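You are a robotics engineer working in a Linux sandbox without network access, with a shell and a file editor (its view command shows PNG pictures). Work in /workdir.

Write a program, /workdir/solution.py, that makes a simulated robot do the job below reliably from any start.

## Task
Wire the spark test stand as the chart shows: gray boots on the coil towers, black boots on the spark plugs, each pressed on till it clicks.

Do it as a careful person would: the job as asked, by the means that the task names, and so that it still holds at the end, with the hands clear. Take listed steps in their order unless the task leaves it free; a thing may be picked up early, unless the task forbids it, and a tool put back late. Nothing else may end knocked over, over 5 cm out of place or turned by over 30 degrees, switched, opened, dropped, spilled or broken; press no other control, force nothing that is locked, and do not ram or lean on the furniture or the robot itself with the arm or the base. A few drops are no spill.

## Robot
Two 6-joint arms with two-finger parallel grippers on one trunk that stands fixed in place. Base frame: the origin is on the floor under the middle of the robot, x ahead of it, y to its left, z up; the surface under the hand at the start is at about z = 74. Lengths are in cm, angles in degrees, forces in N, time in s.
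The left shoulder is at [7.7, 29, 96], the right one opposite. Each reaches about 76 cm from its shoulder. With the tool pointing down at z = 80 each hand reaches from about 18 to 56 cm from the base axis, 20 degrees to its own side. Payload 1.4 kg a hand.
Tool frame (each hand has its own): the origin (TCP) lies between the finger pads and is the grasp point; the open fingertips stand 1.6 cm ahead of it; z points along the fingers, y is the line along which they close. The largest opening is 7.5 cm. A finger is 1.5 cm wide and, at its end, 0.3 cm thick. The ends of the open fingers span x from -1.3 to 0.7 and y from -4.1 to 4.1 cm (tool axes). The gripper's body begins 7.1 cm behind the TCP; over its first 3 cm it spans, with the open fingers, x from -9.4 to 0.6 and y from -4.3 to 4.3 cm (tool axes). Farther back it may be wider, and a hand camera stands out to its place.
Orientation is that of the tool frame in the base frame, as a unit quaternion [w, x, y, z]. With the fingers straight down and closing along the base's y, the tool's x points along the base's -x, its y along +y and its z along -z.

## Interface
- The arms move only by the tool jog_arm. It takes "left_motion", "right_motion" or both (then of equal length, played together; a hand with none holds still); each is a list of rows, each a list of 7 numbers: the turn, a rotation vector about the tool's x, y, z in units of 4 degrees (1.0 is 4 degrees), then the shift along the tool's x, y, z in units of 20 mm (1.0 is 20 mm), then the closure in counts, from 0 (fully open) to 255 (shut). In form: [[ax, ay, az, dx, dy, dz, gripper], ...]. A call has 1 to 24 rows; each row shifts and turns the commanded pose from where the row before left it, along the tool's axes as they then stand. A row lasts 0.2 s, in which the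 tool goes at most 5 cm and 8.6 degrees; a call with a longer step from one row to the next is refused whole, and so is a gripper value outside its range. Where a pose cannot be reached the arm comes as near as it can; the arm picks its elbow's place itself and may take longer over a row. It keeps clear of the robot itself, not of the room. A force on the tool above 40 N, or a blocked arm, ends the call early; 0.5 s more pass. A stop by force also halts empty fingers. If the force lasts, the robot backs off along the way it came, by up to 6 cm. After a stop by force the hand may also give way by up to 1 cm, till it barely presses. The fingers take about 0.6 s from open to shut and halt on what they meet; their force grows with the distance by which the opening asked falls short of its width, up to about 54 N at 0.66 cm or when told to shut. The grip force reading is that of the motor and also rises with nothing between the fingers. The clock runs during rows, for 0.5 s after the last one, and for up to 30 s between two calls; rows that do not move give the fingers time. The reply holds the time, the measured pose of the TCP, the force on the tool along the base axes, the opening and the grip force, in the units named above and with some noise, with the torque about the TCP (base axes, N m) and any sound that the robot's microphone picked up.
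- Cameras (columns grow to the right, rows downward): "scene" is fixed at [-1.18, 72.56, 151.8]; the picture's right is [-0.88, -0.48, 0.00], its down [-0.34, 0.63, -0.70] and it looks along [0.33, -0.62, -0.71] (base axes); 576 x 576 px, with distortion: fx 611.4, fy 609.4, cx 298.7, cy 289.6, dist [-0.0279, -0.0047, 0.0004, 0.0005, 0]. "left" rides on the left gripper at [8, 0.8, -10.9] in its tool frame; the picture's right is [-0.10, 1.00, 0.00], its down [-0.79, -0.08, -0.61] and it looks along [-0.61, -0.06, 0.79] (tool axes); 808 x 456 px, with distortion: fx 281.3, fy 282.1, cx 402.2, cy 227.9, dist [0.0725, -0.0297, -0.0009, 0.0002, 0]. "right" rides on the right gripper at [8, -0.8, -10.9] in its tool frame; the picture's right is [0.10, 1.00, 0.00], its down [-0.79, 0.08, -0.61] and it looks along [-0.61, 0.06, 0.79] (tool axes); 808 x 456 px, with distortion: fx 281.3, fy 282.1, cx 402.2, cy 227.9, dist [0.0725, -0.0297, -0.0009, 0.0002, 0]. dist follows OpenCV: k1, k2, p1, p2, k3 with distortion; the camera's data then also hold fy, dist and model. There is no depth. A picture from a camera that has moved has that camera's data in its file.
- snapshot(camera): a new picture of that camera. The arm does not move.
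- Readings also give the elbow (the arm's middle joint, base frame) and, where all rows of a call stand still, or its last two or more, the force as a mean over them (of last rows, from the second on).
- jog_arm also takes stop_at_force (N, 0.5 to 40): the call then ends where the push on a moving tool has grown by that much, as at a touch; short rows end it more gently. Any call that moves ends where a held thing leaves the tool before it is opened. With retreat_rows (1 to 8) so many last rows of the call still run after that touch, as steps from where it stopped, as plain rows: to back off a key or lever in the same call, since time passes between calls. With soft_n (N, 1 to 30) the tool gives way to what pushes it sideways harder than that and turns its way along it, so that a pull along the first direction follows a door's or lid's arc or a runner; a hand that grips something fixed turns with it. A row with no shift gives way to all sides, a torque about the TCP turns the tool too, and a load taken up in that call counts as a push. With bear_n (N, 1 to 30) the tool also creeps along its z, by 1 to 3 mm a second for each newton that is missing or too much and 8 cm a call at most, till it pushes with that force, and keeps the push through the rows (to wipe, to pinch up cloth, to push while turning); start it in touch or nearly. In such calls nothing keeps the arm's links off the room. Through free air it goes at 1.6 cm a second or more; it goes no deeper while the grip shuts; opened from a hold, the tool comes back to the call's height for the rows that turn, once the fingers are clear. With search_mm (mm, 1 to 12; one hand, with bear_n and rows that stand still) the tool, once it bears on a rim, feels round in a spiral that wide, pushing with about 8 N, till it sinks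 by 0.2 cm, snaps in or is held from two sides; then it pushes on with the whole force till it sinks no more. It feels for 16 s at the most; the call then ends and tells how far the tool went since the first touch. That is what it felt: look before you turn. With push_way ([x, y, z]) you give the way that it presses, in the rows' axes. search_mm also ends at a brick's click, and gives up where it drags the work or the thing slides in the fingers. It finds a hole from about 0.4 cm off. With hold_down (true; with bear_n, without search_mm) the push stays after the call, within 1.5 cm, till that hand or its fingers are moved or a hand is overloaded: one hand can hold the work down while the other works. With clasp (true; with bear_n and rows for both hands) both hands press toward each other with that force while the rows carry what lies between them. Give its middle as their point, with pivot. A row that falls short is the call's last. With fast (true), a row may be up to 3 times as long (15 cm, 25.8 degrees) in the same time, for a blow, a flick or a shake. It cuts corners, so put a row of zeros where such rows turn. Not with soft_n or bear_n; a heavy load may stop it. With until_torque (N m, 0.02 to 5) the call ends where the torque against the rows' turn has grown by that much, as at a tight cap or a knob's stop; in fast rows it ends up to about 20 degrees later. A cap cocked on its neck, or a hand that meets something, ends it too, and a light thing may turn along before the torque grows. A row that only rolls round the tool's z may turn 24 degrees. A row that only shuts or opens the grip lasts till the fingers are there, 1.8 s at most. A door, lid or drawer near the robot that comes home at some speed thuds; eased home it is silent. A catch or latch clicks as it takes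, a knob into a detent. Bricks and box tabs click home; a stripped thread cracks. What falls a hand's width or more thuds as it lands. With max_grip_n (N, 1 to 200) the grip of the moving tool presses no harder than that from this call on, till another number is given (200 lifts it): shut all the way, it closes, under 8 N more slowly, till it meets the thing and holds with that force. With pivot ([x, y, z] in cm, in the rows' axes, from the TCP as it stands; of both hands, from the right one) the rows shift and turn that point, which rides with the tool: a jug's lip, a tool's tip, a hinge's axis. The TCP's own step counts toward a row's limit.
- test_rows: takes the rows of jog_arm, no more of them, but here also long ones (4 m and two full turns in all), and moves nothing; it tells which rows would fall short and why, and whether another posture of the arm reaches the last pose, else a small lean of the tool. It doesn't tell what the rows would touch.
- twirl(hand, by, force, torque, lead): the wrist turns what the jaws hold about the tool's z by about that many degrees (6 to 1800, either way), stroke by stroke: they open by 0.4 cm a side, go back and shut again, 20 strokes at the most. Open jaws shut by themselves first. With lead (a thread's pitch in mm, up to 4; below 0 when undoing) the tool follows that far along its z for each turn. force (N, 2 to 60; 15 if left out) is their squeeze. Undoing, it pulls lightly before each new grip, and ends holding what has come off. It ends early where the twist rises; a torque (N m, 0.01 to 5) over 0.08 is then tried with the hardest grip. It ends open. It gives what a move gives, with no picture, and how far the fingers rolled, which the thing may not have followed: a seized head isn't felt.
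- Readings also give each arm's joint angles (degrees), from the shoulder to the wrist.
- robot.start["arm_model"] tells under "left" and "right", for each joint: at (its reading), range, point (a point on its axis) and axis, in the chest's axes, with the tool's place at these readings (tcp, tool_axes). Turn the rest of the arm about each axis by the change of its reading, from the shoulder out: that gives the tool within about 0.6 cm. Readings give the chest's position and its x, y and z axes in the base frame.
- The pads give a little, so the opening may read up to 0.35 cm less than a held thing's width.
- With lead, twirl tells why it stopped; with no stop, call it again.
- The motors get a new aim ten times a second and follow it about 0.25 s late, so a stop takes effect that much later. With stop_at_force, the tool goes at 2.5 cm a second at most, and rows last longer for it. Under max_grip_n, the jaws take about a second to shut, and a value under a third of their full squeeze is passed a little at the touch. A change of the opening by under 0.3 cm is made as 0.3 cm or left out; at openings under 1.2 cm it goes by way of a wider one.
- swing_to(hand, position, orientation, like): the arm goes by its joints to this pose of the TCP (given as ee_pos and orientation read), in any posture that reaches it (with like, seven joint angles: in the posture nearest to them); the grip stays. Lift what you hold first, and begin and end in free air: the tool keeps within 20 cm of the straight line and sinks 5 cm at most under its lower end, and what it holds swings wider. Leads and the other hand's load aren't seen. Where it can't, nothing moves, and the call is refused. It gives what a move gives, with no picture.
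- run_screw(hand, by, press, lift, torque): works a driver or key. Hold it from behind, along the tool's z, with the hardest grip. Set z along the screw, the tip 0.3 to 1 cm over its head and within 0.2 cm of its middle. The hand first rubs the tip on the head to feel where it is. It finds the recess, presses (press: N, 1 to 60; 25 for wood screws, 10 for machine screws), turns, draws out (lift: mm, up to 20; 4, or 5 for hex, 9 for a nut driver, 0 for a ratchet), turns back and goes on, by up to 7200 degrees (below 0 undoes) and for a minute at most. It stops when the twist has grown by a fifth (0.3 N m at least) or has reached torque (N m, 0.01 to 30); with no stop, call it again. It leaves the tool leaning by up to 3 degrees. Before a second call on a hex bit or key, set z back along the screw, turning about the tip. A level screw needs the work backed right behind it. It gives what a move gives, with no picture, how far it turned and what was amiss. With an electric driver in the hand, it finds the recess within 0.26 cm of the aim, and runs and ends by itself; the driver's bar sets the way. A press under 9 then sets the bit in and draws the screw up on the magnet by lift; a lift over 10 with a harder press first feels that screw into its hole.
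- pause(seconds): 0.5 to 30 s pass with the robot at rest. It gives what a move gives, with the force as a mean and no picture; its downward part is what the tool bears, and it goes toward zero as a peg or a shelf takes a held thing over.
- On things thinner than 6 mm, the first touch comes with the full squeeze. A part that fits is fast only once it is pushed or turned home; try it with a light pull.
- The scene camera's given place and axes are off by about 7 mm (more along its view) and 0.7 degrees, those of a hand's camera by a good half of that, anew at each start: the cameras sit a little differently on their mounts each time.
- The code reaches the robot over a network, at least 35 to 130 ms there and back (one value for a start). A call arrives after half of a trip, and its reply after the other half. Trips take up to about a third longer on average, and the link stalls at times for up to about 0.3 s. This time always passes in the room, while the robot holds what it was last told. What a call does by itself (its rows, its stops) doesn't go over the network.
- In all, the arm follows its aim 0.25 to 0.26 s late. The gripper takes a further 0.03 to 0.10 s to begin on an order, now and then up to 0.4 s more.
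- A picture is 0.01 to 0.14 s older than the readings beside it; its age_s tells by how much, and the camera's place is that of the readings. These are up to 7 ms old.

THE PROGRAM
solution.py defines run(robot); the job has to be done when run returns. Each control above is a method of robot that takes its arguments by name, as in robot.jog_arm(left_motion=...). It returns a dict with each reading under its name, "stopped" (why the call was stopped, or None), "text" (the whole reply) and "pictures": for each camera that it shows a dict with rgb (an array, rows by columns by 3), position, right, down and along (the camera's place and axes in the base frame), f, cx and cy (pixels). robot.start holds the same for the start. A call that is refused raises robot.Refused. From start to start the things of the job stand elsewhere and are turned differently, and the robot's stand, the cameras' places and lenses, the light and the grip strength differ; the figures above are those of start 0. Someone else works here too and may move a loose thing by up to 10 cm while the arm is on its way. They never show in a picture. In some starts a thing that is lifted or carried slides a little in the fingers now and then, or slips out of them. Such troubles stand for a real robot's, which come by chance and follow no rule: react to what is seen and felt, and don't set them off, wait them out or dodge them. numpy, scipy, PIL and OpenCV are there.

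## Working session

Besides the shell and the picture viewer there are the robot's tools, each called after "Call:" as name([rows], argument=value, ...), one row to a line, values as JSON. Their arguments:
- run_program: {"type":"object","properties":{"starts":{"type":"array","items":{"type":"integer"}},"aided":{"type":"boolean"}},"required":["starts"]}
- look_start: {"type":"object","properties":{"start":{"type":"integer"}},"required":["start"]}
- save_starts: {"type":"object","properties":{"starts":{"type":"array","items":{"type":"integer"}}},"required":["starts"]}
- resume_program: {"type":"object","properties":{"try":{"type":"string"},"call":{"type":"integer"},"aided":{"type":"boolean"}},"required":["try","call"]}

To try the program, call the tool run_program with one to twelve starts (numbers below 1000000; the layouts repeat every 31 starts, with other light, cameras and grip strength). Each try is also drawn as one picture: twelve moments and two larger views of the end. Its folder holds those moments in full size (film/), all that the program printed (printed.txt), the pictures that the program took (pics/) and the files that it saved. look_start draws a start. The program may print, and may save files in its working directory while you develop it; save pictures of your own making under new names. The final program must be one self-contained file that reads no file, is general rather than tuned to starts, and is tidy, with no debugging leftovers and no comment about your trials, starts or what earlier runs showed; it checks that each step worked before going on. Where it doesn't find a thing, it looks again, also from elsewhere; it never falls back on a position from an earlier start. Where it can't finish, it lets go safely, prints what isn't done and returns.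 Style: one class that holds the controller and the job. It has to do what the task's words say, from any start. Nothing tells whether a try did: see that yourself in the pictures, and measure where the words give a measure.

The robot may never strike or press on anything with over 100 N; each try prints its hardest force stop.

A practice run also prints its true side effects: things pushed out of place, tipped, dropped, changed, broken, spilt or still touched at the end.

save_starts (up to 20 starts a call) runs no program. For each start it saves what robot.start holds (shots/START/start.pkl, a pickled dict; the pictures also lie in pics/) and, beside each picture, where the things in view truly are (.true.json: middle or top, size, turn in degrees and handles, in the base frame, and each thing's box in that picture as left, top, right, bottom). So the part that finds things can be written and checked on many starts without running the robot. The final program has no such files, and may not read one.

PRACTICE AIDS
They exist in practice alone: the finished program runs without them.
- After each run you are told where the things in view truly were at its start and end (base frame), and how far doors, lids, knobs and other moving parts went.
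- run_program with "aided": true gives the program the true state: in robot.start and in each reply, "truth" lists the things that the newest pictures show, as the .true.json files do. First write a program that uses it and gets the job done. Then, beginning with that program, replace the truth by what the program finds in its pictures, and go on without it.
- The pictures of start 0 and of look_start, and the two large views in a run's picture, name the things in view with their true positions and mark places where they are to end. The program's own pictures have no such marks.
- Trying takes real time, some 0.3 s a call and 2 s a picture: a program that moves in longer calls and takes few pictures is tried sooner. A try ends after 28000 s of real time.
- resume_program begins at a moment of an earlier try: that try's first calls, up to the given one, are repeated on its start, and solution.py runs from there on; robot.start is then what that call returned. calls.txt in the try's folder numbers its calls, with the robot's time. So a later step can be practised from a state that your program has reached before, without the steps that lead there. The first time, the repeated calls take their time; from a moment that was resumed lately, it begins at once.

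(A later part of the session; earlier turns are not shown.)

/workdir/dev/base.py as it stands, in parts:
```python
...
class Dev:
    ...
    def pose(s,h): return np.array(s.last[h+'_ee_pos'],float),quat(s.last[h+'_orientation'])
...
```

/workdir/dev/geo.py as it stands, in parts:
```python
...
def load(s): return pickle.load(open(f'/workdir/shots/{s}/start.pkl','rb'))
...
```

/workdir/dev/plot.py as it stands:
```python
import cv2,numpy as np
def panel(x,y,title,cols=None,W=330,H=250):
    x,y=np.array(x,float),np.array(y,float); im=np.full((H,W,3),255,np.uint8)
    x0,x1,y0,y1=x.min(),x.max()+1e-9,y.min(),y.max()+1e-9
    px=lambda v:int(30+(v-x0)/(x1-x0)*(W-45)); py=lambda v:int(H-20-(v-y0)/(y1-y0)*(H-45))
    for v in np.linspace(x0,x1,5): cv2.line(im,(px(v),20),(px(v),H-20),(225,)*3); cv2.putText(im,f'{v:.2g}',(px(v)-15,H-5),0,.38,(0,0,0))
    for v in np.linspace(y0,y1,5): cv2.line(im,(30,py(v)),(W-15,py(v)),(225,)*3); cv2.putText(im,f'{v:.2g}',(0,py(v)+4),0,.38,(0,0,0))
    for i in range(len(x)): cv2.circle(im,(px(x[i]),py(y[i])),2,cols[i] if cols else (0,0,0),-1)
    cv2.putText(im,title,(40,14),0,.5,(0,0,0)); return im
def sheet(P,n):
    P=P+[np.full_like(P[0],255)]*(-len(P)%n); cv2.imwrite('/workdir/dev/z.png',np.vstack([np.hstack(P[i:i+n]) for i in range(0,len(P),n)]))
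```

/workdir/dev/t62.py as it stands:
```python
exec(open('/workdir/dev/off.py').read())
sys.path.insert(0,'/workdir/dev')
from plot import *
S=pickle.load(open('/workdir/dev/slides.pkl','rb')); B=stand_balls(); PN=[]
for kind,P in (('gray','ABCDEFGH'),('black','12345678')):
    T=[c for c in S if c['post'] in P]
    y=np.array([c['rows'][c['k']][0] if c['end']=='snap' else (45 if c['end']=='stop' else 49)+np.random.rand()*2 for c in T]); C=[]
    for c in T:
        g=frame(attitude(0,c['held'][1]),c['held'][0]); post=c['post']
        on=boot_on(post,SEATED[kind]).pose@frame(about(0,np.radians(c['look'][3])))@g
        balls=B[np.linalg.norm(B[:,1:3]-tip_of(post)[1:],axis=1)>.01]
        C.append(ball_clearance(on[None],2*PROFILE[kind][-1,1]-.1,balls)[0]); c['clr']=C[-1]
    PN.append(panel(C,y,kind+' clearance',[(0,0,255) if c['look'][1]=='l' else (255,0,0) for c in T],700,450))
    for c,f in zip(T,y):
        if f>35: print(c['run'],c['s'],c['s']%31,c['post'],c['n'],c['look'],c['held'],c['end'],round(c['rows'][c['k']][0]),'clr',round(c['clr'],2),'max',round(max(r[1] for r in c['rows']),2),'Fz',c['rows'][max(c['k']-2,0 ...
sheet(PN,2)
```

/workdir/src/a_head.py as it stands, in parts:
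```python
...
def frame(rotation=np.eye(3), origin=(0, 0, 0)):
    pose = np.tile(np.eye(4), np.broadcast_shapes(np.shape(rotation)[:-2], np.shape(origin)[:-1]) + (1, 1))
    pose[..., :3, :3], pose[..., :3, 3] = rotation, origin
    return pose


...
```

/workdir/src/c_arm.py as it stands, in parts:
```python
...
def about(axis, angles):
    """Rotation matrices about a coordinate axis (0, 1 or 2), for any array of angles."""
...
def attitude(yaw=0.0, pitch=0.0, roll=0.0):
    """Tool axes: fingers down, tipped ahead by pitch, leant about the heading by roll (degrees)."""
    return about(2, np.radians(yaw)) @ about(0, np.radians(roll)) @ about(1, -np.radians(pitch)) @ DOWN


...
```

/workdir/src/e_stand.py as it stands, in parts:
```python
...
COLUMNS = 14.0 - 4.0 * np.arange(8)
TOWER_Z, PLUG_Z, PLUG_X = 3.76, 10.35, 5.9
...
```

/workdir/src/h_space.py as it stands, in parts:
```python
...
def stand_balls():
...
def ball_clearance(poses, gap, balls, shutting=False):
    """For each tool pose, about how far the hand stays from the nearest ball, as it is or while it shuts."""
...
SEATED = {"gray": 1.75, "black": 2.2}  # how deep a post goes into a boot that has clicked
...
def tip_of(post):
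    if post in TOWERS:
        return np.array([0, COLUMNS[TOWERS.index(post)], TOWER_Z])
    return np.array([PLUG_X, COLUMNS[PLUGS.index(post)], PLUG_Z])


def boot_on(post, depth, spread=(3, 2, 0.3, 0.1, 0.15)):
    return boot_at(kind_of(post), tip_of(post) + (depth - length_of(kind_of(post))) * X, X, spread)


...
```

```bash
cd /workdir/dev; python t60.py; python t62.py
```

```text
gray
A 44 snap 43 stop 0 none 1 [19.08 20.64 25.18 31.41 35.38]
B 54 snap 45 stop 7 none 2 [15.28 19.46 23.99 28.65 31.39]
C 56 snap 46 stop 8 none 2 [16.59 17.58 21.52 26.48 33.36]
D 55 snap 55 stop 0 none 0 [17.67 19.81 21.65 23.36 29.17]
E 55 snap 54 stop 0 none 1 [14.93 20.53 22.54 25.81 32.73]
F 60 snap 55 stop 1 none 4 [13.36 18.78 22.99 25.48 31.41]
G 52 snap 50 stop 2 none 0 [15.62 18.16 22.35 28.17 39.04]
H 51 snap 49 stop 1 none 1 [16.04 18.13 23.71 29.18 39.78]
black
1 45 snap 41 stop 3 none 1 [19.49 21.7  25.08 30.19 41.66]
2 48 snap 46 stop 1 none 1 [17.58 22.73 26.21 29.67 39.48]
3 41 snap 39 stop 2 none 0 [22.08 22.99 25.56 31.22 32.83]
4 54 snap 54 stop 0 none 0 [20.21 21.71 24.   28.08 31.39]
5 50 snap 50 stop 0 none 0 [19.57 21.36 24.33 27.18 31.44]
6 51 snap 50 stop 1 none 0 [17.75 21.49 24.83 29.23 37.15]
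7 51 snap 51 stop 0 none 0 [19.57 21.1  24.01 27.4  31.82]
8 51 snap 51 stop 0 none 0 [19.91 21.2  24.67 28.59 36.29]

(0, 31, 310) A26 B26 C22 D22 E22 F19 G21 H18 | 42 30 29 24 23 27 24 25
(0, 34, 465) A29 B25 C24 D23 E24 F20 G22 H20 | ! 35 28 33 29 22 29 24 24
(1, 34, 466) A30 B26 C18 D20 E26 F25 G! G25 H28 | 22 22 24 26 29 30 25
(1, 35, 497) A21 B23 C18 D19 E25 F25 G25 H27 | 25 24 25 26 24 22 25 27
(2, 33, 436) A28 B27 C22 D22 E25 F26 G22 H19 | 25 26 25 23 24 26 22 36
(3, 31, 313) D21 E21 F27 | 31
(3, 33, 437) A21 B22 C23 D23 E25 F31 F22 G29 H25 | 24 24 26 24 31 26 21 24
(4, 33, 438) A24 B20 C21 D23 E24 F25 G39 H40 | 27 33 30 24 24 30 23 22
(5, 31, 315) A31 B- B41 C19 D19 E22 F17 G18 H17 | 30 25 23 25 23 27 26 29
(5, 34, 470) A20 B! B26 C19 D22 E21 F24 G20 H22 | 25 23 30 25 23 21 26 24
(6, 31, 316) A23 B21 C17 D21 E27 F22 G28 H26 | 24 24 25 25 25 22 25 27
(6, 35, 502) A24 B22 C20 D20 E22 F20 G20 H32 | 23 27 23 24 23 24 25 26
(7, 31, 317) A25 B21 C18 D23 E20 F23 G21 H30 | 25 29 26 28 27 24 20 24
(8, 33, 442) D23 E24 F24 G33 | 24
(8, 34, 473) A28 B22 C18 D21 E15 F19 G24 H25 | 20 20 22 25 26 25 24 25
(9, 31, 319) A26 B28 C17 D21 E21 F21 G23 H23 | 23 24 24 23 25 25 20 21
(9, 35, 505) A22 B26 C! C! C17 D24 E21 F20 G23 H22 | 25 27 27 23 22 22 27 26
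(10, 29, 41) A24 B28 C26 D21 E21 F24 G23 H29 | 26 18 30 23 28 27 22 24
(10, 30, 41) D18 | 
(10, 34, 475) A- A- A32 B22 C18 D19 E21 F24 G16 H24 | 22 25 24 21 29 23 20
(10, 35, 506) A24 B24 C21 D23 E22 F22 G19 H17 | 26 - 31 26 25 23 25 21 21
(11, 35, 507) A32 B26 C27 D21 E16 F19 G21 H22 | 23 29 23 30 27 26 25 28
(12, 29, 105) A35 B29 C27 D20 E24 F18 G17 H23 | 25 26 24 25 22 21 26
(12, 34, 477) B20 C22 D22 E21 F21 G17 H19 | 19 28 21 23 21 22 26
(13, 29, 44) A27 B21 C22 D29 E23 F- F24 G23 H24 | 26 32 ! 35 26 23 23 24 22
(13, 35, 509) A25 B23 C18 D28 E22 F19 G32 H22 | 23 28 26 24 24 22 24 24
(14, 29, 45) A32 B29 C18 D20 E22 F24 G21 H20 | 27 22 28 22 24 24 32 25
(14, 35, 510) A19 B21 C20 D22 E25 F20 G22 H21 | 31 29 25 25 24 23 21 23
(15, 29, 46) B29 C- C24 D21 E23 F25 G19 H- H22 | 26 24 24 37 27 25
(15, 33, 449) A23 B25 C18 D20 E23 F23 G18 H29 | 24 24 23 30 24 32 23 29
(16, 31, 326) A26 B26 C23 D23 E22 F26 G24 H23 | 28 27 28 24 26 24 22 21
(17, 33, 451) A26 B19 C31 D21 E25 F23 G28 H16 | 26 24 27 21 21 18 22 22
(18, 31, 328) A25 B22 C22 D21 E22 F24 G22 H26 | 23 27 25 25 24 30 23 24
(19, 33, 453) A33 B! B24 C19 D23 E24 F23 G22 H21 | 26 22 32 25 26 31 24 24
(19, 34, 484) A27 B19 C22 D20 E22 F17 G19 H24 | 23 27 ! ! - ! - 25 23 25 25 22 29
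(20, 35, 516) A25 B! B! B15 C17 D20 E23 F22 G20 H23 | - 34 25 23 20 28 28 24
(21, 29, 83) A28 B18 C26 D23 E24 F23 G18 H20 | 27 30 25 24 24 23 25 23
(21, 34, 486) A26 B27 C18 D20 E23 F23 G23 H21 | ! 28 28 25 23 23 25 23 23
(22, 29, 177) D23 E27 E22 F22 F24 F28 | 28
(22, 33, 456) B19 C22 D20 E27 F25 G! G30 H24 | 25 20 31 25 31 28
(22, 34, 487) B27 C30 D21 E33 F25 G26 H29 | 24 20 28 29 29 27
(22, 35, 518) A24 B22 C24 D23 E21 F26 G24 H25 | 21 26 25 22 23 28 23 27
(23, 33, 457) A19 B23 C21 D22 E24 F23 G25 H27 | 29 25 27 26 21 24 26 21
(24, 35, 520) A30 B22 C22 D25 E20 F13 G22 H22 | 25 ! 22 22 23 26 25 25 27
(25, 33, 459) A25 B25 C! C! C29 D22 E24 F25 G21 H25 | 32 27 25 24 26 29 22 23
(25, 35, 521) A33 B! B26 C25 D22 E23 F21 G21 H24 | 25 27 25 26 24 25 26 29
(26, 34, 491) A21 B21 C33 D22 E26 F23 G24 H17 | 22 24 26 23 27 22 27 25
(27, 31, 337) D21 E21 F! F! F- F27 G29 H25 | 25 26 23 36
(27, 33, 461) A21 B30 C23 D21 E21 F19 G24 H35 | 22 39 31 29 21 24 24 26
(28, 29, 90) A30 B25 C! C! C27 D21 E- E26 F25 G22 H17 | ! 29 27 32 23 28 21 23 21
(28, 34, 493) B! B! B! B! B! B! B- B- C! C! C! C- C- C! C! C23 D23 E21 F21 G22 H! H36 | 25 20 21 23 23
(28, 35, 524) A24 B! B28 C! C! C- C- C! C! C- C! C- C! C! C- C26 D22 E23 F18 G21 H39 | 27 25 20 21 25 24
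(29, 34, 494) A21 B- B- B- B- B- B24 C23 D23 E22 F- F- F- F- F- F- F- F- F- F- F- F! F23 G22 H24 | 31 25 29 21 26 ! 35 27 28
(30, 31, 340) B24 C21 D20 E21 F23 G24 H22 | 21 25 24 25 22 23 24
(30, 33, 464) A23 B31 C21 D23 E26 F20 G26 H24 | 25 26 33 23 24 28 27 25
29 105 12 A 0 (264, 'l', -0.0, -7.0, 17.0) (array([ 1.84, -0.01,  0.83]), 16.0) snap 35 clr 0.8 max 2.86 Fz [ -2.7 -12.8]
29 44 13 F 0 (61, 'r', 0.0, 0.0, 23.0) (array([ 2.14, -0.  ,  0.8 ]), 22.0) none 9 clr 0.78 max 0.12 Fz [0.3 4.4]
29 46 15 H 0 (131, 'r', 0.0, 0.0, 23.0) (array([ 2.27, -0.02,  0.78]), 23.0) none 11 clr 0.69 max 0.44 Fz [0.4 6.4]
29 46 15 C 0 (166, 'l', 0.0, -7.0, 8.0) (array([ 2.28, -0.01,  0.89]), 8.0) none 9 clr -0.48 max -0.1 Fz [2.  3.3]
29 90 28 E 0 (40, 'r', 1.0, -7.0, 17.0) (array([ 1.1 , -0.08,  0.27]), 17.0) none 9 clr 1.19 max 0.28 Fz [ 3.  -0.1]
29 90 28 C 0 (145, 'l', 0.0, -7.0, 11.0) (array([ 2.26, -0.  ,  0.99]), 10.0) stop 31 clr -0.17 max 1.54 Fz [-1.   2.1]
29 90 28 C 1 (146, 'l', 0.0, -7.0, 10.0) (array([ 2.24, -0.  ,  0.98]), 10.0) stop 35 clr -0.17 max 2.2 Fz [-5.7 -4.2]
31 315 5 B 0 (157, 'l', -1.0, -14.0, 28.0) (array([1.86, 0.03, 0.49]), 27.0) none 10 clr 0.89 max 0.45 Fz [2.6 6.9]
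31 315 5 B 1 (159, 'l', -0.0, -14.0, 19.0) (array([1.95, 0.02, 0.55]), 19.0) snap 41 clr 0.6 max 1.68 Fz [ 0.9 13.6]
31 337 27 F 0 (61, 'r', 0.0, -0.0, 2.0) (array([ 2.57, -0.02,  1.07]), 2.0) stop 19 clr -0.08 max 1.25 Fz [-11.4   8.5]
31 337 27 F 1 (62, 'r', 0.0, -0.0, 2.0) (array([ 2.56, -0.02,  1.07]), 2.0) stop 23 clr -0.08 max 1.48 Fz [-5.1 -2.9]
31 337 27 F 2 (63, 'r', 0.0, -0.0, 3.0) (array([ 2.53, -0.02,  1.06]), 4.0) none 11 clr 0.02 max 0.05 Fz [-0.8 -1. ]
33 438 4 G 0 (85, 'r', 0.0, -0.0, 7.0) (array([1.83, 0.  , 1.  ]), 7.0) snap 39 clr 0.55 max 1.86 Fz [ 4.9 10.6]
33 438 4 H 0 (108, 'r', -0.0, -0.0, 13.0) (array([1.86, 0.02, 0.97]), 13.0) snap 40 clr 0.81 max 2.01 Fz [ 0.2 12.2]
33 453 19 B 0 (150, 'l', 0.0, -7.0, 32.0) (array([ 2.  , -0.  ,  0.88]), 32.0) stop 36 clr 1.13 max 1.9 Fz [2.2 4.2]
33 456 22 G 0 (95, 'r', -0.0, -0.0, 6.0) (array([ 1.83, -0.01,  0.85]), 5.0) stop 38 clr 0.22 max 1.69 Fz [-3.8  9.6]
33 459 25 C 0 (127, 'l', -0.0, -7.0, 10.0) (array([1.94, 0.01, 0.92]), 10.0) stop 29 clr 0.04 max 1.81 Fz [-8.9  2.7]
33 459 25 C 1 (128, 'l', -0.0, -7.0, 10.0) (array([1.89, 0.01, 0.91]), 11.0) stop 38 clr 0.38 max 2.21 Fz [-6.1 -4.4]
33 461 27 H 0 (122, 'r', 0.0, -0.0, 23.0) (array([ 2.29, -0.01,  0.74]), 22.0) snap 35 clr 0.63 max 2.07 Fz [-1. 15.]
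34 466 1 G 0 (74, 'r', -0.0, -0.0, 18.0) (array([ 1.71, -0.03,  0.64]), 18.0) stop 39 clr 0.98 max 1.77 Fz [-0.2 11.6]
34 470 5 B 0 (159, 'l', -1.0, -7.0, 18.0) (array([1.96, 0.03, 0.69]), 18.0) stop 40 clr 0.68 max 1.47 Fz [ 3.  18.1]
34 475 10 A 0 (208, 'l', -0.0, -7.0, 22.0) (array([ 2.24, -0.  ,  0.85]), 22.0) none 11 clr 0.66 max 0.23 Fz [ 2.9 -0.1]
34 475 10 A 1 (210, 'l', -0.0, -7.0, 22.0) (array([ 2.24, -0.  ,  0.85]), 22.0) none 11 clr 0.66 max 0.14 Fz [0.5 1.5]
34 493 28 H 0 (118, 'r', 1.0, -7.0, 12.0) (array([ 1.62, -0.02,  0.74]), 12.0) stop 29 clr 0.71 max 1.88 Fz [-3.7 -3.2]
34 493 28 H 1 (119, 'r', 0.0, -7.0, 12.0) (array([ 1.56, -0.03,  0.71]), 15.0) snap 36 clr 0.9 max 2.68 Fz [ -1.  -14.1]
34 493 28 C 0 (157, 'l', -0.0, -7.0, 11.0) (array([2.75, 0.02, 0.97]), 11.0) stop 27 clr -0.35 max 1.29 Fz [-4.3  7. ]
34 493 28 C 1 (158, 'l', -0.0, -7.0, 11.0) (array([2.76, 0.02, 0.97]), 12.0) stop 34 clr -0.15 max 2.12 Fz [ -5.4 -14.1]
34 493 28 C 2 (159, 'l', -0.0, -7.0, 12.0) (array([2.74, 0.02, 0.96]), 13.0) stop 24 clr -0.01 max 2.23 Fz [ 1.7 14.8]
34 493 28 C 3 (160, 'l', -0.0, -7.0, 14.0) (array([2.74, 0.03, 0.96]), 13.0) none 10 clr -0.01 max 0.36 Fz [-3.2 -1.7]
34 493 28 C 4 (161, 'l', -0.0, -7.0, 13.0) (array([2.74, 0.03, 0.96]), 13.0) none 11 clr -0.01 max 0.42 Fz [0.7 5.2]
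34 493 28 C 0 (170, 'l', -0.0, -7.0, 12.0) (array([2.67, 0.01, 0.94]), 12.0) stop 31 clr -0.11 max 2.06 Fz [-6.7  5.7]
34 493 28 C 1 (171, 'l', -0.0, -7.0, 13.0) (array([2.67, 0.02, 0.94]), 13.0) stop 36 clr 0.04 max 2.18 Fz [ -5.4 -11. ]
34 493 28 B 0 (200, 'l', -0.0, -7.0, 11.0) (array([2.36, 0.01, 0.95]), 12.0) stop 34 clr 0.23 max 2.05 Fz [-1.2  0.6]
34 493 28 B 1 (201, 'l', -0.0, -7.0, 11.0) (array([2.35, 0.02, 0.95]), 12.0) stop 31 clr 0.24 max 1.89 Fz [ -5.4 -10.3]
34 493 28 B 2 (202, 'l', 0.0, -7.0, 12.0) (array([2.32, 0.02, 0.94]), 14.0) stop 36 clr 0.33 max 2.12 Fz [ 5.2 15.1]
34 493 28 B 0 (230, 'l', -0.0, -7.0, 11.0) (array([2.59, 0.01, 0.82]), 12.0) stop 30 clr -0.22 max 1.41 Fz [-2.6  4.5]
34 493 28 B 1 (231, 'l', -0.0, -7.0, 12.0) (array([2.58, 0.02, 0.82]), 12.0) stop 29 clr -0.21 max 1.85 Fz [ -5.6 -10.1]
34 493 28 B 2 (232, 'l', -0.0, -7.0, 11.0) (array([2.58, 0.02, 0.82]), 13.0) stop 17 clr 0.07 max 1.54 Fz [-4.6 14.8]
34 493 28 B 3 (233, 'l', -1.0, -7.0, 13.0) (array([2.58, 0.02, 0.82]), 13.0) none 10 clr 0.07 max 0.3 Fz [1.9 0.3]
34 493 28 B 4 (234, 'l', -0.0, -7.0, 12.0) (array([2.56, 0.03, 0.82]), 12.0) none 9 clr -0.19 max 0.4 Fz [ 1.1 10.3]
34 494 29 F 0 (59, 'r', 2.0, -1.0, 35.0) (array([ 1.42, -0.12,  1.63]), 34.0) none 2 clr 1.31 max 3.58 Fz [-1.1  1.3]
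34 494 29 F 1 (65, 'r', 1.0, 0.0, 34.0) (array([ 1.41, -0.11,  1.62]), 34.0) none 20 clr 1.33 max 3.21 Fz [ 1.1 17. ]
34 494 29 F 2 (69, 'r', 2.0, -0.0, 33.0) (array([ 1.41, -0.12,  1.62]), 34.0) none 29 clr 1.33 max 3.34 Fz [-2.1 29.1]
34 494 29 F 0 (78, 'r', 0.0, -0.0, 35.0) (array([ 1.75, -0.05,  0.49]), 34.0) none 9 clr 1.4 max 0.0 Fz [ 0.4 -0.5]
34 494 29 F 1 (79, 'r', 0.0, -0.0, 34.0) (array([ 1.77, -0.06,  0.5 ]), 34.0) none 11 clr 1.38 max -0.05 Fz [ 0.1 -2. ]
34 494 29 F 2 (80, 'r', 0.0, -0.0, 34.0) (array([ 1.75, -0.06,  0.49]), 34.0) none 9 clr 1.4 max -0.07 Fz [ 0.1 -4.6]
34 494 29 F 3 (81, 'r', -0.0, -0.0, 34.0) (array([ 1.76, -0.06,  0.49]), 34.0) none 9 clr 1.39 max -0.02 Fz [0.3 1.4]
34 494 29 F 4 (82, 'r', 0.0, 0.0, 34.0) (array([ 1.75, -0.05,  0.49]), 34.0) none 9 clr 1.4 max -0.04 Fz [-1.2 -0.1]
34 494 29 F 0 (92, 'r', 0.0, -0.0, 31.0) (array([ 2.18, -0.05,  0.66]), 30.0) none 10 clr 0.92 max 0.35 Fz [1.1 0.3]
34 494 29 F 1 (93, 'r', 1.0, 0.0, 31.0) (array([ 2.19, -0.05,  0.66]), 31.0) none 10 clr 0.93 max 0.21 Fz [-0.5 -1.4]
34 494 29 F 2 (94, 'r', 0.0, -0.0, 31.0) (array([ 2.21, -0.05,  0.67]), 31.0) none 10 clr 0.92 max 0.23 Fz [ 2.8 -2.6]
34 494 29 F 3 (95, 'r', 1.0, -1.0, 32.0) (array([ 2.21, -0.05,  0.68]), 31.0) stop 20 clr 0.91 max 2.05 Fz [-4.  20.3]
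34 494 29 B 0 (203, 'l', -0.0, -7.0, 26.0) (array([ 2.15, -0.  ,  0.72]), 26.0) none 11 clr 0.79 max -0.52 Fz [4.3 0.2]
34 494 29 B 1 (204, 'l', 0.0, -7.0, 26.0) (array([ 2.15, -0.  ,  0.72]), 26.0) none 9 clr 0.79 max -0.26 Fz [-0.4  9.7]
34 494 29 B 2 (205, 'l', 0.0, -7.0, 26.0) (array([ 2.15, -0.  ,  0.72]), 26.0) none 9 clr 0.79 max -0.44 Fz [-1.8  2.3]
34 494 29 B 3 (206, 'l', 0.0, -7.0, 26.0) (array([ 2.15, -0.  ,  0.72]), 26.0) none 12 clr 0.79 max 0.13 Fz [0.1 3.6]
34 494 29 B 4 (208, 'l', -0.0, -7.0, 26.0) (array([ 2.15, -0.  ,  0.72]), 26.0) none 9 clr 0.79 max -0.37 Fz [0.7 2.6]
35 505 9 C 0 (158, 'l', -0.0, -7.0, 8.0) (array([2.01, 0.03, 0.95]), 8.0) stop 28 clr -0.48 max 1.16 Fz [0.1 3.3]
35 505 9 C 1 (159, 'l', -0.0, -7.0, 8.0) (array([1.99, 0.03, 0.94]), 9.0) stop 25 clr -0.29 max 1.59 Fz [-0.1  0.4]
35 516 20 B 0 (156, 'l', -0.0, -7.0, 12.0) (array([1.78, 0.01, 0.92]), 12.0) stop 38 clr 0.7 max 2.27 Fz [ 0.1 -0.7]
35 516 20 B 1 (157, 'l', -0.0, -7.0, 12.0) (array([1.75, 0.01, 0.91]), 13.0) stop 40 clr 0.76 max 2.3 Fz [-5.5 -8.2]
35 521 25 B 0 (174, 'l', -0.0, -7.0, 13.0) (array([1.85, 0.04, 0.91]), 13.0) stop 39 clr 0.67 max 1.94 Fz [-4.6 14.9]
35 524 28 H 0 (102, 'r', -0.0, -0.0, 14.0) (array([1.9 , 0.01, 0.86]), 14.0) snap 39 clr 0.76 max 2.0 Fz [ 3.2 18.3]
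35 524 28 C 0 (145, 'l', -1.0, -7.0, 11.0) (array([2.13, 0.04, 0.94]), 11.0) stop 30 clr 0.18 max 1.5 Fz [-2.3 -1.9]
35 524 28 C 1 (146, 'l', -0.0, -7.0, 12.0) (array([2.22, 0.04, 0.96]), 8.0) stop 28 clr -0.5 max 0.94 Fz [0.3 6.4]
35 524 28 C 2 (147, 'l', -0.0, -7.0, 9.0) (array([2.23, 0.04, 0.96]), 9.0) none 11 clr -0.44 max 0.15 Fz [ 0.2 14.8]
35 524 28 C 3 (148, 'l', -0.0, -7.0, 8.0) (array([2.22, 0.04, 0.96]), 8.0) none 10 clr -0.5 max 0.36 Fz [-2.4 -0.5]
35 524 28 C 0 (158, 'l', -1.0, -7.0, 9.0) (array([2.  , 0.08, 0.92]), 8.0) stop 20 clr -0.54 max 0.83 Fz [ 0.8 17.3]
35 524 28 C 1 (159, 'l', -1.0, -7.0, 9.0) (array([2.  , 0.08, 0.92]), 8.0) stop 23 clr -0.54 max 1.06 Fz [-4.7  7.2]
35 524 28 C 2 (160, 'l', -1.0, -7.0, 8.0) (array([1.99, 0.08, 0.92]), 8.0) none 9 clr -0.54 max -0.3 Fz [-2.9  4.4]
35 524 28 C 3 (161, 'l', -0.0, -7.0, 8.0) (array([1.99, 0.07, 0.92]), 8.0) stop 38 clr -0.53 max 1.35 Fz [-7.4  2. ]
35 524 28 C 4 (162, 'l', -1.0, -7.0, 8.0) (array([1.96, 0.06, 0.91]), 9.0) none 9 clr -0.31 max -0.17 Fz [-0.3  1.3]
35 524 28 C 0 (171, 'l', -0.0, -7.0, 12.0) (array([1.97, 0.04, 0.88]), 11.0) stop 27 clr 0.25 max 1.82 Fz [-1.1  5.6]
35 524 28 C 1 (172, 'l', -0.0, -7.0, 12.0) (array([1.96, 0.05, 0.88]), 11.0) stop 23 clr 0.26 max 1.84 Fz [-6.1 -8.6]
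35 524 28 C 0 (177, 'l', -1.0, -6.0, 13.0) (array([2.12, 0.06, 0.8 ]), 12.0) none 10 clr 0.35 max 0.2 Fz [0.6 2.8]
35 524 28 B 0 (199, 'l', -0.0, -7.0, 12.0) (array([2.1 , 0.01, 0.91]), 13.0) stop 28 clr 0.47 max 1.87 Fz [ 3.7 13.8]
29 44 13 3 0 (197, 'l', 1.0, -0.0, 2.0) (array([ 3.15, -0.07,  0.79]), 2.0) stop 23 clr 1.57 max 1.88 Fz [ 5.6 -5.3]
29 44 13 3 1 (198, 'l', 1.0, -0.0, 2.0) (array([ 3.15, -0.06,  0.79]), 2.0) snap 35 clr 1.57 max 2.86 Fz [-2.5 -7.9]
29 46 15 6 0 (147, 'r', 1.0, -0.0, 18.0) (array([ 2.92, -0.05,  0.43]), 18.0) snap 37 clr 2.12 max 2.69 Fz [0.3 8.1]
29 90 28 1 0 (200, 'l', -0.0, -0.0, 17.0) (array([ 3.07, -0.  ,  0.61]), 16.0) stop 37 clr 1.65 max 2.32 Fz [1.3 8.5]
31 310 0 1 0 (191, 'l', -1.0, 0.0, 16.0) (array([2.93, 0.01, 0.67]), 17.0) snap 42 clr 1.69 max 2.12 Fz [ 1.1 13.3]
31 337 27 8 0 (128, 'r', 0.0, 0.0, 16.0) (array([ 3.04, -0.  ,  0.61]), 16.0) snap 36 clr 1.67 max 2.55 Fz [-2.8  8.1]
33 436 2 8 0 (106, 'r', 1.0, -1.0, 22.0) (array([ 2.59, -0.08,  1.35]), 21.0) snap 36 clr 2.24 max 3.44 Fz [ 0.4 -6.7]
33 461 27 2 0 (186, 'l', -1.0, -7.0, 6.0) (array([3.15, 0.02, 0.4 ]), 3.0) snap 39 clr 1.24 max 2.58 Fz [1.4 6.5]
34 465 0 1 0 (176, 'l', -1.0, -0.0, 17.0) (array([2.94, 0.02, 0.71]), 17.0) stop 38 clr 1.68 max 1.95 Fz [ 0.4 14.2]
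34 484 19 3 0 (189, 'l', 1.0, -0.0, 18.0) (array([ 2.01, -0.08,  1.59]), 17.0) stop 39 clr 2.17 max 1.77 Fz [ 2.6 -1.3]
34 484 19 3 1 (190, 'l', 1.0, -1.0, 17.0) (array([1.89, 0.07, 1.47]), 20.0) stop 39 clr 2.17 max 1.79 Fz [3.1 0.2]
34 484 19 3 2 (191, 'l', -0.0, 0.0, 20.0) (array([2.02, 0.05, 1.53]), 18.0) none 28 clr 2.2 max 3.24 Fz [-7.3 -7.4]
34 484 19 3 3 (192, 'l', -0.0, 0.0, 18.0) (array([2.04, 0.  , 1.54]), 18.0) stop 39 clr 2.24 max 1.79 Fz [ 5.4 -1.5]
34 484 19 3 4 (193, 'l', 1.0, -0.0, 17.0) (array([2.03, 0.02, 1.54]), 17.0) none 28 clr 2.23 max 3.26 Fz [-2.1 -2.1]
34 486 21 1 0 (196, 'l', 0.0, -0.0, 16.0) (array([ 2.94, -0.02,  0.62]), 16.0) stop 38 clr 1.74 max 1.89 Fz [1.7 8.6]
34 494 29 6 0 (165, 'r', 1.0, 1.0, 6.0) (array([ 3.45, -0.04,  0.61]), 6.0) stop 38 clr 1.42 max 2.17 Fz [2.1 7.2]
34 494 29 6 1 (167, 'r', 0.0, -0.0, 6.0) (array([ 3.43, -0.03,  0.61]), 5.0) snap 35 clr 1.41 max 2.86 Fz [ 2.5 -2.1]
35 506 10 2 0 (171, 'l', -1.0, 0.0, 17.0) (array([2.61, 0.08, 0.94]), 17.0) none 10 clr 2.17 max 0.22 Fz [-2.1 -0.3]
35 516 20 1 0 (290, 'l', 0.0, -0.0, 16.0) (array([ 3.13, -0.02,  0.68]), 16.0) none 10 clr 1.6 max 0.18 Fz [0.5 4.1]
35 520 24 2 0 (188, 'l', -0.0, 0.0, -7.0) (array([3.27, 0.01, 0.73]), -7.0) stop 34 clr 0.96 max 2.19 Fz [ 1.  -5.6]
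```

```bash
cd /workdir/dev; cat > t66.py <<'E'
exec(open('/workdir/dev/off.py').read())
S=pickle.load(open('/workdir/dev/slides.pkl','rb')); B=stand_balls()
print(TOWER_Z,PLUG_Z,PLUG_X,COLUMNS)
R=[]
for c in S:
    if c['post'] not in 'ABCDEFGH' or c['n']: continue
    g=frame(attitude(0,c['held'][1]),c['held'][0]); post=c['post']
    on=boot_on(post,SEATED['gray']).pose@frame(about(0,np.radians(c['look'][3])))@g
    y=tip_of(post)[1]
    plug=B[(abs(B[:,1]-y)<.01)&(abs(B[:,2]-PLUG_Z)<.01)]
    house=B[(B[:,2]<6)&(np.linalg.norm(B[:,1:3]-tip_of(post)[1:],axis=1)>.01)]
    rail=B[(B[:,0]>10.5)&(B[:,2]>9)]
    cl=[ball_clearance(on[None],1.92,b)[0] for b in (plug,house,rail)]
    R.append((c['held'][1],c['run'],c['s'],post,c['look'][3],c['held'][0],c['end'],round(c['rows'][c['k']][0]),np.array(cl)))
for r in sorted(R,key=lambda r:(r[4],r[0])):
    if r[0]<=16 and (r[4]!=0 or r[0]<11): print(*r)
E
python t66.py
```

```text
3.76 10.35 5.9 [ 14.  10.   6.   2.  -2.  -6. -10. -14.]
9.0 29 90 A -14.0 [1.56 0.02 0.94] snap 30 [1.01 0.75 3.17]
9.0 33 437 A -14.0 [1.75 0.03 0.96] snap 21 [0.87 0.61 3.01]
9.0 35 524 A -14.0 [1.47 0.03 0.96] snap 24 [1.1  0.83 3.29]
10.0 29 44 A -14.0 [1.55 0.   0.84] snap 27 [1.12 0.76 3.48]
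8.0 29 46 C -7.0 [ 2.28 -0.01  0.89] none 9 [-0.12  0.17  1.64]
8.0 35 505 C -7.0 [2.01 0.03 0.95] stop 28 [0.25 0.37 1.84]
8.0 35 524 C -7.0 [2.   0.08 0.92] stop 20 [0.21 0.36 1.8 ]
10.0 29 90 C -7.0 [ 2.26 -0.    0.99] stop 31 [0.51 0.26 2.41]
10.0 33 459 C -7.0 [1.94 0.01 0.92] stop 29 [0.74 0.49 2.5 ]
10.0 33 459 A -7.0 [1.73 0.04 0.93] snap 25 [0.93 0.71 3.67]
11.0 34 493 C -7.0 [2.75 0.02 0.97] stop 27 [ 0.24 -0.07  2.3 ]
11.0 35 524 C -7.0 [2.13 0.04 0.94] stop 30 [0.76 0.38 2.74]
11.0 35 524 C -7.0 [1.97 0.04 0.88] stop 27 [0.85 0.48 2.81]
12.0 31 326 C -7.0 [1.88 0.04 0.98] snap 23 [1.17 0.64 3.39]
12.0 33 438 B -7.0 [1.77 0.03 1.09] snap 20 [1.35 0.78 4.02]
12.0 33 456 C -7.0 [1.8  0.01 0.99] snap 22 [1.25 0.71 3.49]
12.0 33 456 B -7.0 [1.73 0.04 0.86] snap 19 [1.22 0.71 3.69]
12.0 34 493 G -7.0 [1.87 0.   0.96] snap 22 [1.17 0.63 3.47]
12.0 34 493 H -7.0 [ 1.62 -0.02  0.74] stop 29 [1.23 0.74 3.36]
12.0 34 493 C -7.0 [2.67 0.01 0.94] stop 31 [0.44 0.01 2.62]
12.0 34 493 B -7.0 [2.36 0.01 0.95] stop 34 [0.73 0.23 3.15]
12.0 34 493 B -7.0 [2.59 0.01 0.82] stop 30 [0.43 0.03 2.68]
12.0 35 505 B -7.0 [1.3  0.04 0.99] snap 26 [1.69 1.08 4.37]
12.0 35 509 A -7.0 [0.95 0.01 0.7 ] snap 25 [1.8  1.34 4.93]
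12.0 35 516 B -7.0 [1.78 0.01 0.92] stop 38 [1.22 0.7  3.73]
12.0 35 521 A -7.0 [1.71 0.09 0.9 ] snap 33 [1.27 0.79 4.4 ]
13.0 29 41 A -7.0 [1.69 0.04 0.92] snap 24 [1.47 0.86 4.68]
13.0 31 316 A -7.0 [1.44 0.04 0.83] snap 23 [1.63 1.03 4.84]
13.0 31 319 B -7.0 [1.55 0.02 1.09] snap 28 [1.71 1.01 4.58]
13.0 31 326 B -7.0 [ 1.97 -0.    0.91] snap 26 [1.21 0.57 3.98]
13.0 31 326 A -7.0 [1.9  0.02 0.89] snap 26 [1.26 0.67 4.47]
13.0 33 437 C -7.0 [2.32 0.01 1.  ] snap 23 [0.96 0.32 3.47]
13.0 33 438 C -7.0 [2.1  0.03 0.92] snap 21 [1.1  0.47 3.52]
13.0 33 438 A -7.0 [ 2.04 -0.    1.03] snap 24 [1.23 0.61 4.44]
13.0 33 459 B -7.0 [1.59 0.02 0.82] snap 25 [1.49 0.85 4.26]
13.0 33 461 B -7.0 [1.67 0.02 0.79] snap 30 [1.4  0.77 4.12]
13.0 34 484 A -7.0 [ 1.86 -0.05  0.87] snap 27 [1.28 0.69 4.49]
13.0 34 486 B -7.0 [1.5  0.02 0.96] snap 27 [1.67 0.99 4.54]
13.0 34 487 C -7.0 [1.67 0.03 0.83] snap 30 [1.43 0.79 3.85]
13.0 34 487 B -7.0 [1.63 0.06 0.85] snap 27 [1.48 0.83 4.26]
13.0 35 502 A -7.0 [1.62 0.01 0.88] snap 24 [1.5  0.9  4.71]
13.0 35 506 B -7.0 [1.51 0.05 1.13] snap 24 [1.77 1.02 4.65]
13.0 35 518 C -7.0 [1.73 0.02 0.94] snap 24 [1.45 0.78 3.97]
13.0 35 518 A -7.0 [ 1.67 -0.    0.9 ] snap 24 [1.47 0.87 4.68]
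13.0 35 521 C -7.0 [1.67 0.05 0.81] snap 25 [1.41 0.78 3.82]
13.0 35 521 B -7.0 [1.85 0.04 0.91] stop 39 [1.32 0.67 4.11]
13.0 35 524 B -7.0 [2.1  0.01 0.91] stop 28 [1.09 0.47 3.83]
14.0 29 83 C -7.0 [1.61 0.02 0.8 ] snap 26 [1.63 0.87 4.28]
14.0 29 90 B -7.0 [2.17 0.   0.92] snap 25 [1.2  0.44 4.16]
14.0 33 437 B -7.0 [2.25 0.06 0.63] snap 22 [0.94 0.26 3.68]
14.0 34 494 A -7.0 [1.39 0.04 0.79] snap 21 [1.83 1.09 5.11]
14.0 35 518 B -7.0 [1.8  0.04 0.89] snap 22 [1.52 0.74 4.48]
16.0 29 105 A -7.0 [ 1.84 -0.01  0.83] snap 35 [1.78 0.8  5.21]
16.0 29 83 A -7.0 [1.86 0.02 0.82] snap 28 [1.76 0.78 5.19]
12.0 35 524 C -6.0 [2.12 0.06 0.8 ] none 10 [0.82 0.38 3.18]
11.0 33 457 E -1.0 [ 1.67 -0.02  0.56] snap 24 [0.77 0.69 3.79]
2.0 31 337 F -0.0 [ 2.57 -0.02  1.07] stop 19 [ 0.24 -0.07  0.47]
4.0 33 449 H -0.0 [ 1.86 -0.02  0.97] snap 29 [0.47 0.48 1.5 ]
5.0 33 456 G -0.0 [ 1.83 -0.01  0.85] stop 38 [0.48 0.48 1.73]
5.0 35 497 E 0.0 [ 1.34 -0.04  0.8 ] snap 25 [0.45 0.83 2.07]
6.0 29 177 F -0.0 [ 1.51 -0.01  0.9 ] snap 28 [0.48 0.79 2.45]
6.0 33 464 G -0.0 [ 1.7  -0.03  1.1 ] snap 26 [0.59 0.75 2.56]
7.0 33 438 G -0.0 [1.83 0.   1.  ] snap 39 [0.61 0.63 2.73]
8.0 29 177 F -0.0 [ 1.66 -0.06  0.89] snap 24 [0.6  0.75 3.17]
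8.0 29 44 G -0.0 [ 1.73 -0.02  0.98] snap 23 [0.64 0.74 3.25]
8.0 31 313 F -0.0 [ 1.67 -0.05  1.06] snap 27 [0.69 0.83 3.45]
8.0 31 326 E -0.0 [ 1.5  -0.06  0.94] snap 22 [0.64 0.9  3.41]
8.0 31 326 F -0.0 [ 1.63 -0.04  0.86] snap 26 [0.62 0.76 3.14]
8.0 33 437 F 0.0 [ 1.5  -0.    1.01] snap 31 [0.76 0.94 3.53]
8.0 33 459 E -0.0 [ 1.67 -0.05  0.9 ] snap 24 [0.61 0.75 3.17]
8.0 34 466 E -0.0 [ 1.44 -0.07  0.88] snap 26 [0.6  0.92 3.36]
8.0 34 466 F -0.0 [ 1.8  -0.05  1.02] snap 25 [0.61 0.7  3.25]
8.0 34 466 H 0.0 [ 1.55 -0.05  0.82] snap 28 [0.61 0.8  3.15]
8.0 35 524 D 0.0 [1.31 0.03 0.87] snap 22 [0.71 1.02 3.47]
9.0 29 177 E -0.0 [1.08 0.34 0.88] snap 27 [1.23 1.25 4.2 ]
9.0 29 177 F -0.0 [ 1.74 -0.03  0.89] snap 22 [0.63 0.72 3.55]
9.0 31 326 G -0.0 [ 1.77 -0.02  0.89] snap 24 [0.64 0.7  3.52]
9.0 31 337 G -0.0 [ 2.28 -0.01  1.07] snap 29 [0.65 0.38 3.32]
9.0 33 437 F -0.0 [ 1.37 -0.04  0.89] snap 22 [0.99 1.02 3.92]
9.0 33 437 G -0.0 [ 1.7  -0.01  0.9 ] snap 29 [0.69 0.76 3.61]
9.0 33 438 E -0.0 [ 2.08 -0.03  0.96] snap 24 [0.63 0.48 3.33]
9.0 33 456 F -0.0 [ 1.73 -0.04  0.91] snap 25 [0.67 0.74 3.6 ]
9.0 33 456 H -0.0 [ 1.87 -0.02  0.84] snap 24 [0.64 0.6  3.34]
9.0 34 475 H -0.0 [ 2.19 -0.05  0.77] snap 24 [0.5  0.31 2.9 ]
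9.0 34 487 F -0.0 [ 1.78 -0.02  0.81] snap 25 [0.64 0.65 3.38]
9.0 34 487 G -0.0 [ 1.67 -0.05  0.97] snap 26 [0.8  0.82 3.76]
9.0 34 493 D 0.0 [1.86 0.04 0.9 ] snap 23 [0.62 0.63 3.45]
9.0 35 497 H 0.0 [1.28 0.   0.93] snap 27 [1.1  1.12 4.08]
9.0 35 518 G 0.0 [ 1.57 -0.04  0.86] snap 24 [0.75 0.85 3.67]
9.0 35 521 D 0.0 [1.7  0.07 0.88] snap 22 [0.65 0.75 3.58]
9.0 35 521 H -0.0 [ 1.74 -0.01  1.05] snap 24 [0.8  0.8  3.83]
10.0 29 90 D 0.0 [1.58 0.01 0.84] snap 21 [0.95 0.87 4.1 ]
10.0 31 313 E -0.0 [ 1.67 -0.04  0.92] snap 21 [0.93 0.83 4.12]
10.0 33 437 D -0.0 [ 1.84 -0.02  0.85] snap 23 [0.74 0.66 3.85]
10.0 33 437 E 0.0 [ 1.39 -0.03  0.86] snap 25 [1.13 1.03 4.32]
10.0 35 497 F -0.0 [ 1.68 -0.02  0.72] snap 25 [0.71 0.73 3.79]
8.0 31 326 H 7.0 [ 1.63 -0.03  0.95] snap 23 [0.62 0.73 2.87]
9.0 33 437 H 7.0 [ 1.71 -0.02  0.96] snap 25 [0.79 0.71 3.28]
15.0 29 90 F 7.0 [ 1.88 -0.04  0.86] snap 25 [1.6  0.7  4.44]
16.0 34 493 E 7.0 [ 1.97 -0.04  0.89] snap 21 [1.7  0.67 4.63]
16.0 34 493 F 7.0 [ 1.99 -0.03  0.95] snap 21 [1.72 0.68 4.65]
6.0 34 487 H 32.0 [ 1.8  -0.06  1.02] snap 29 [1.   0.36 2.12]
```

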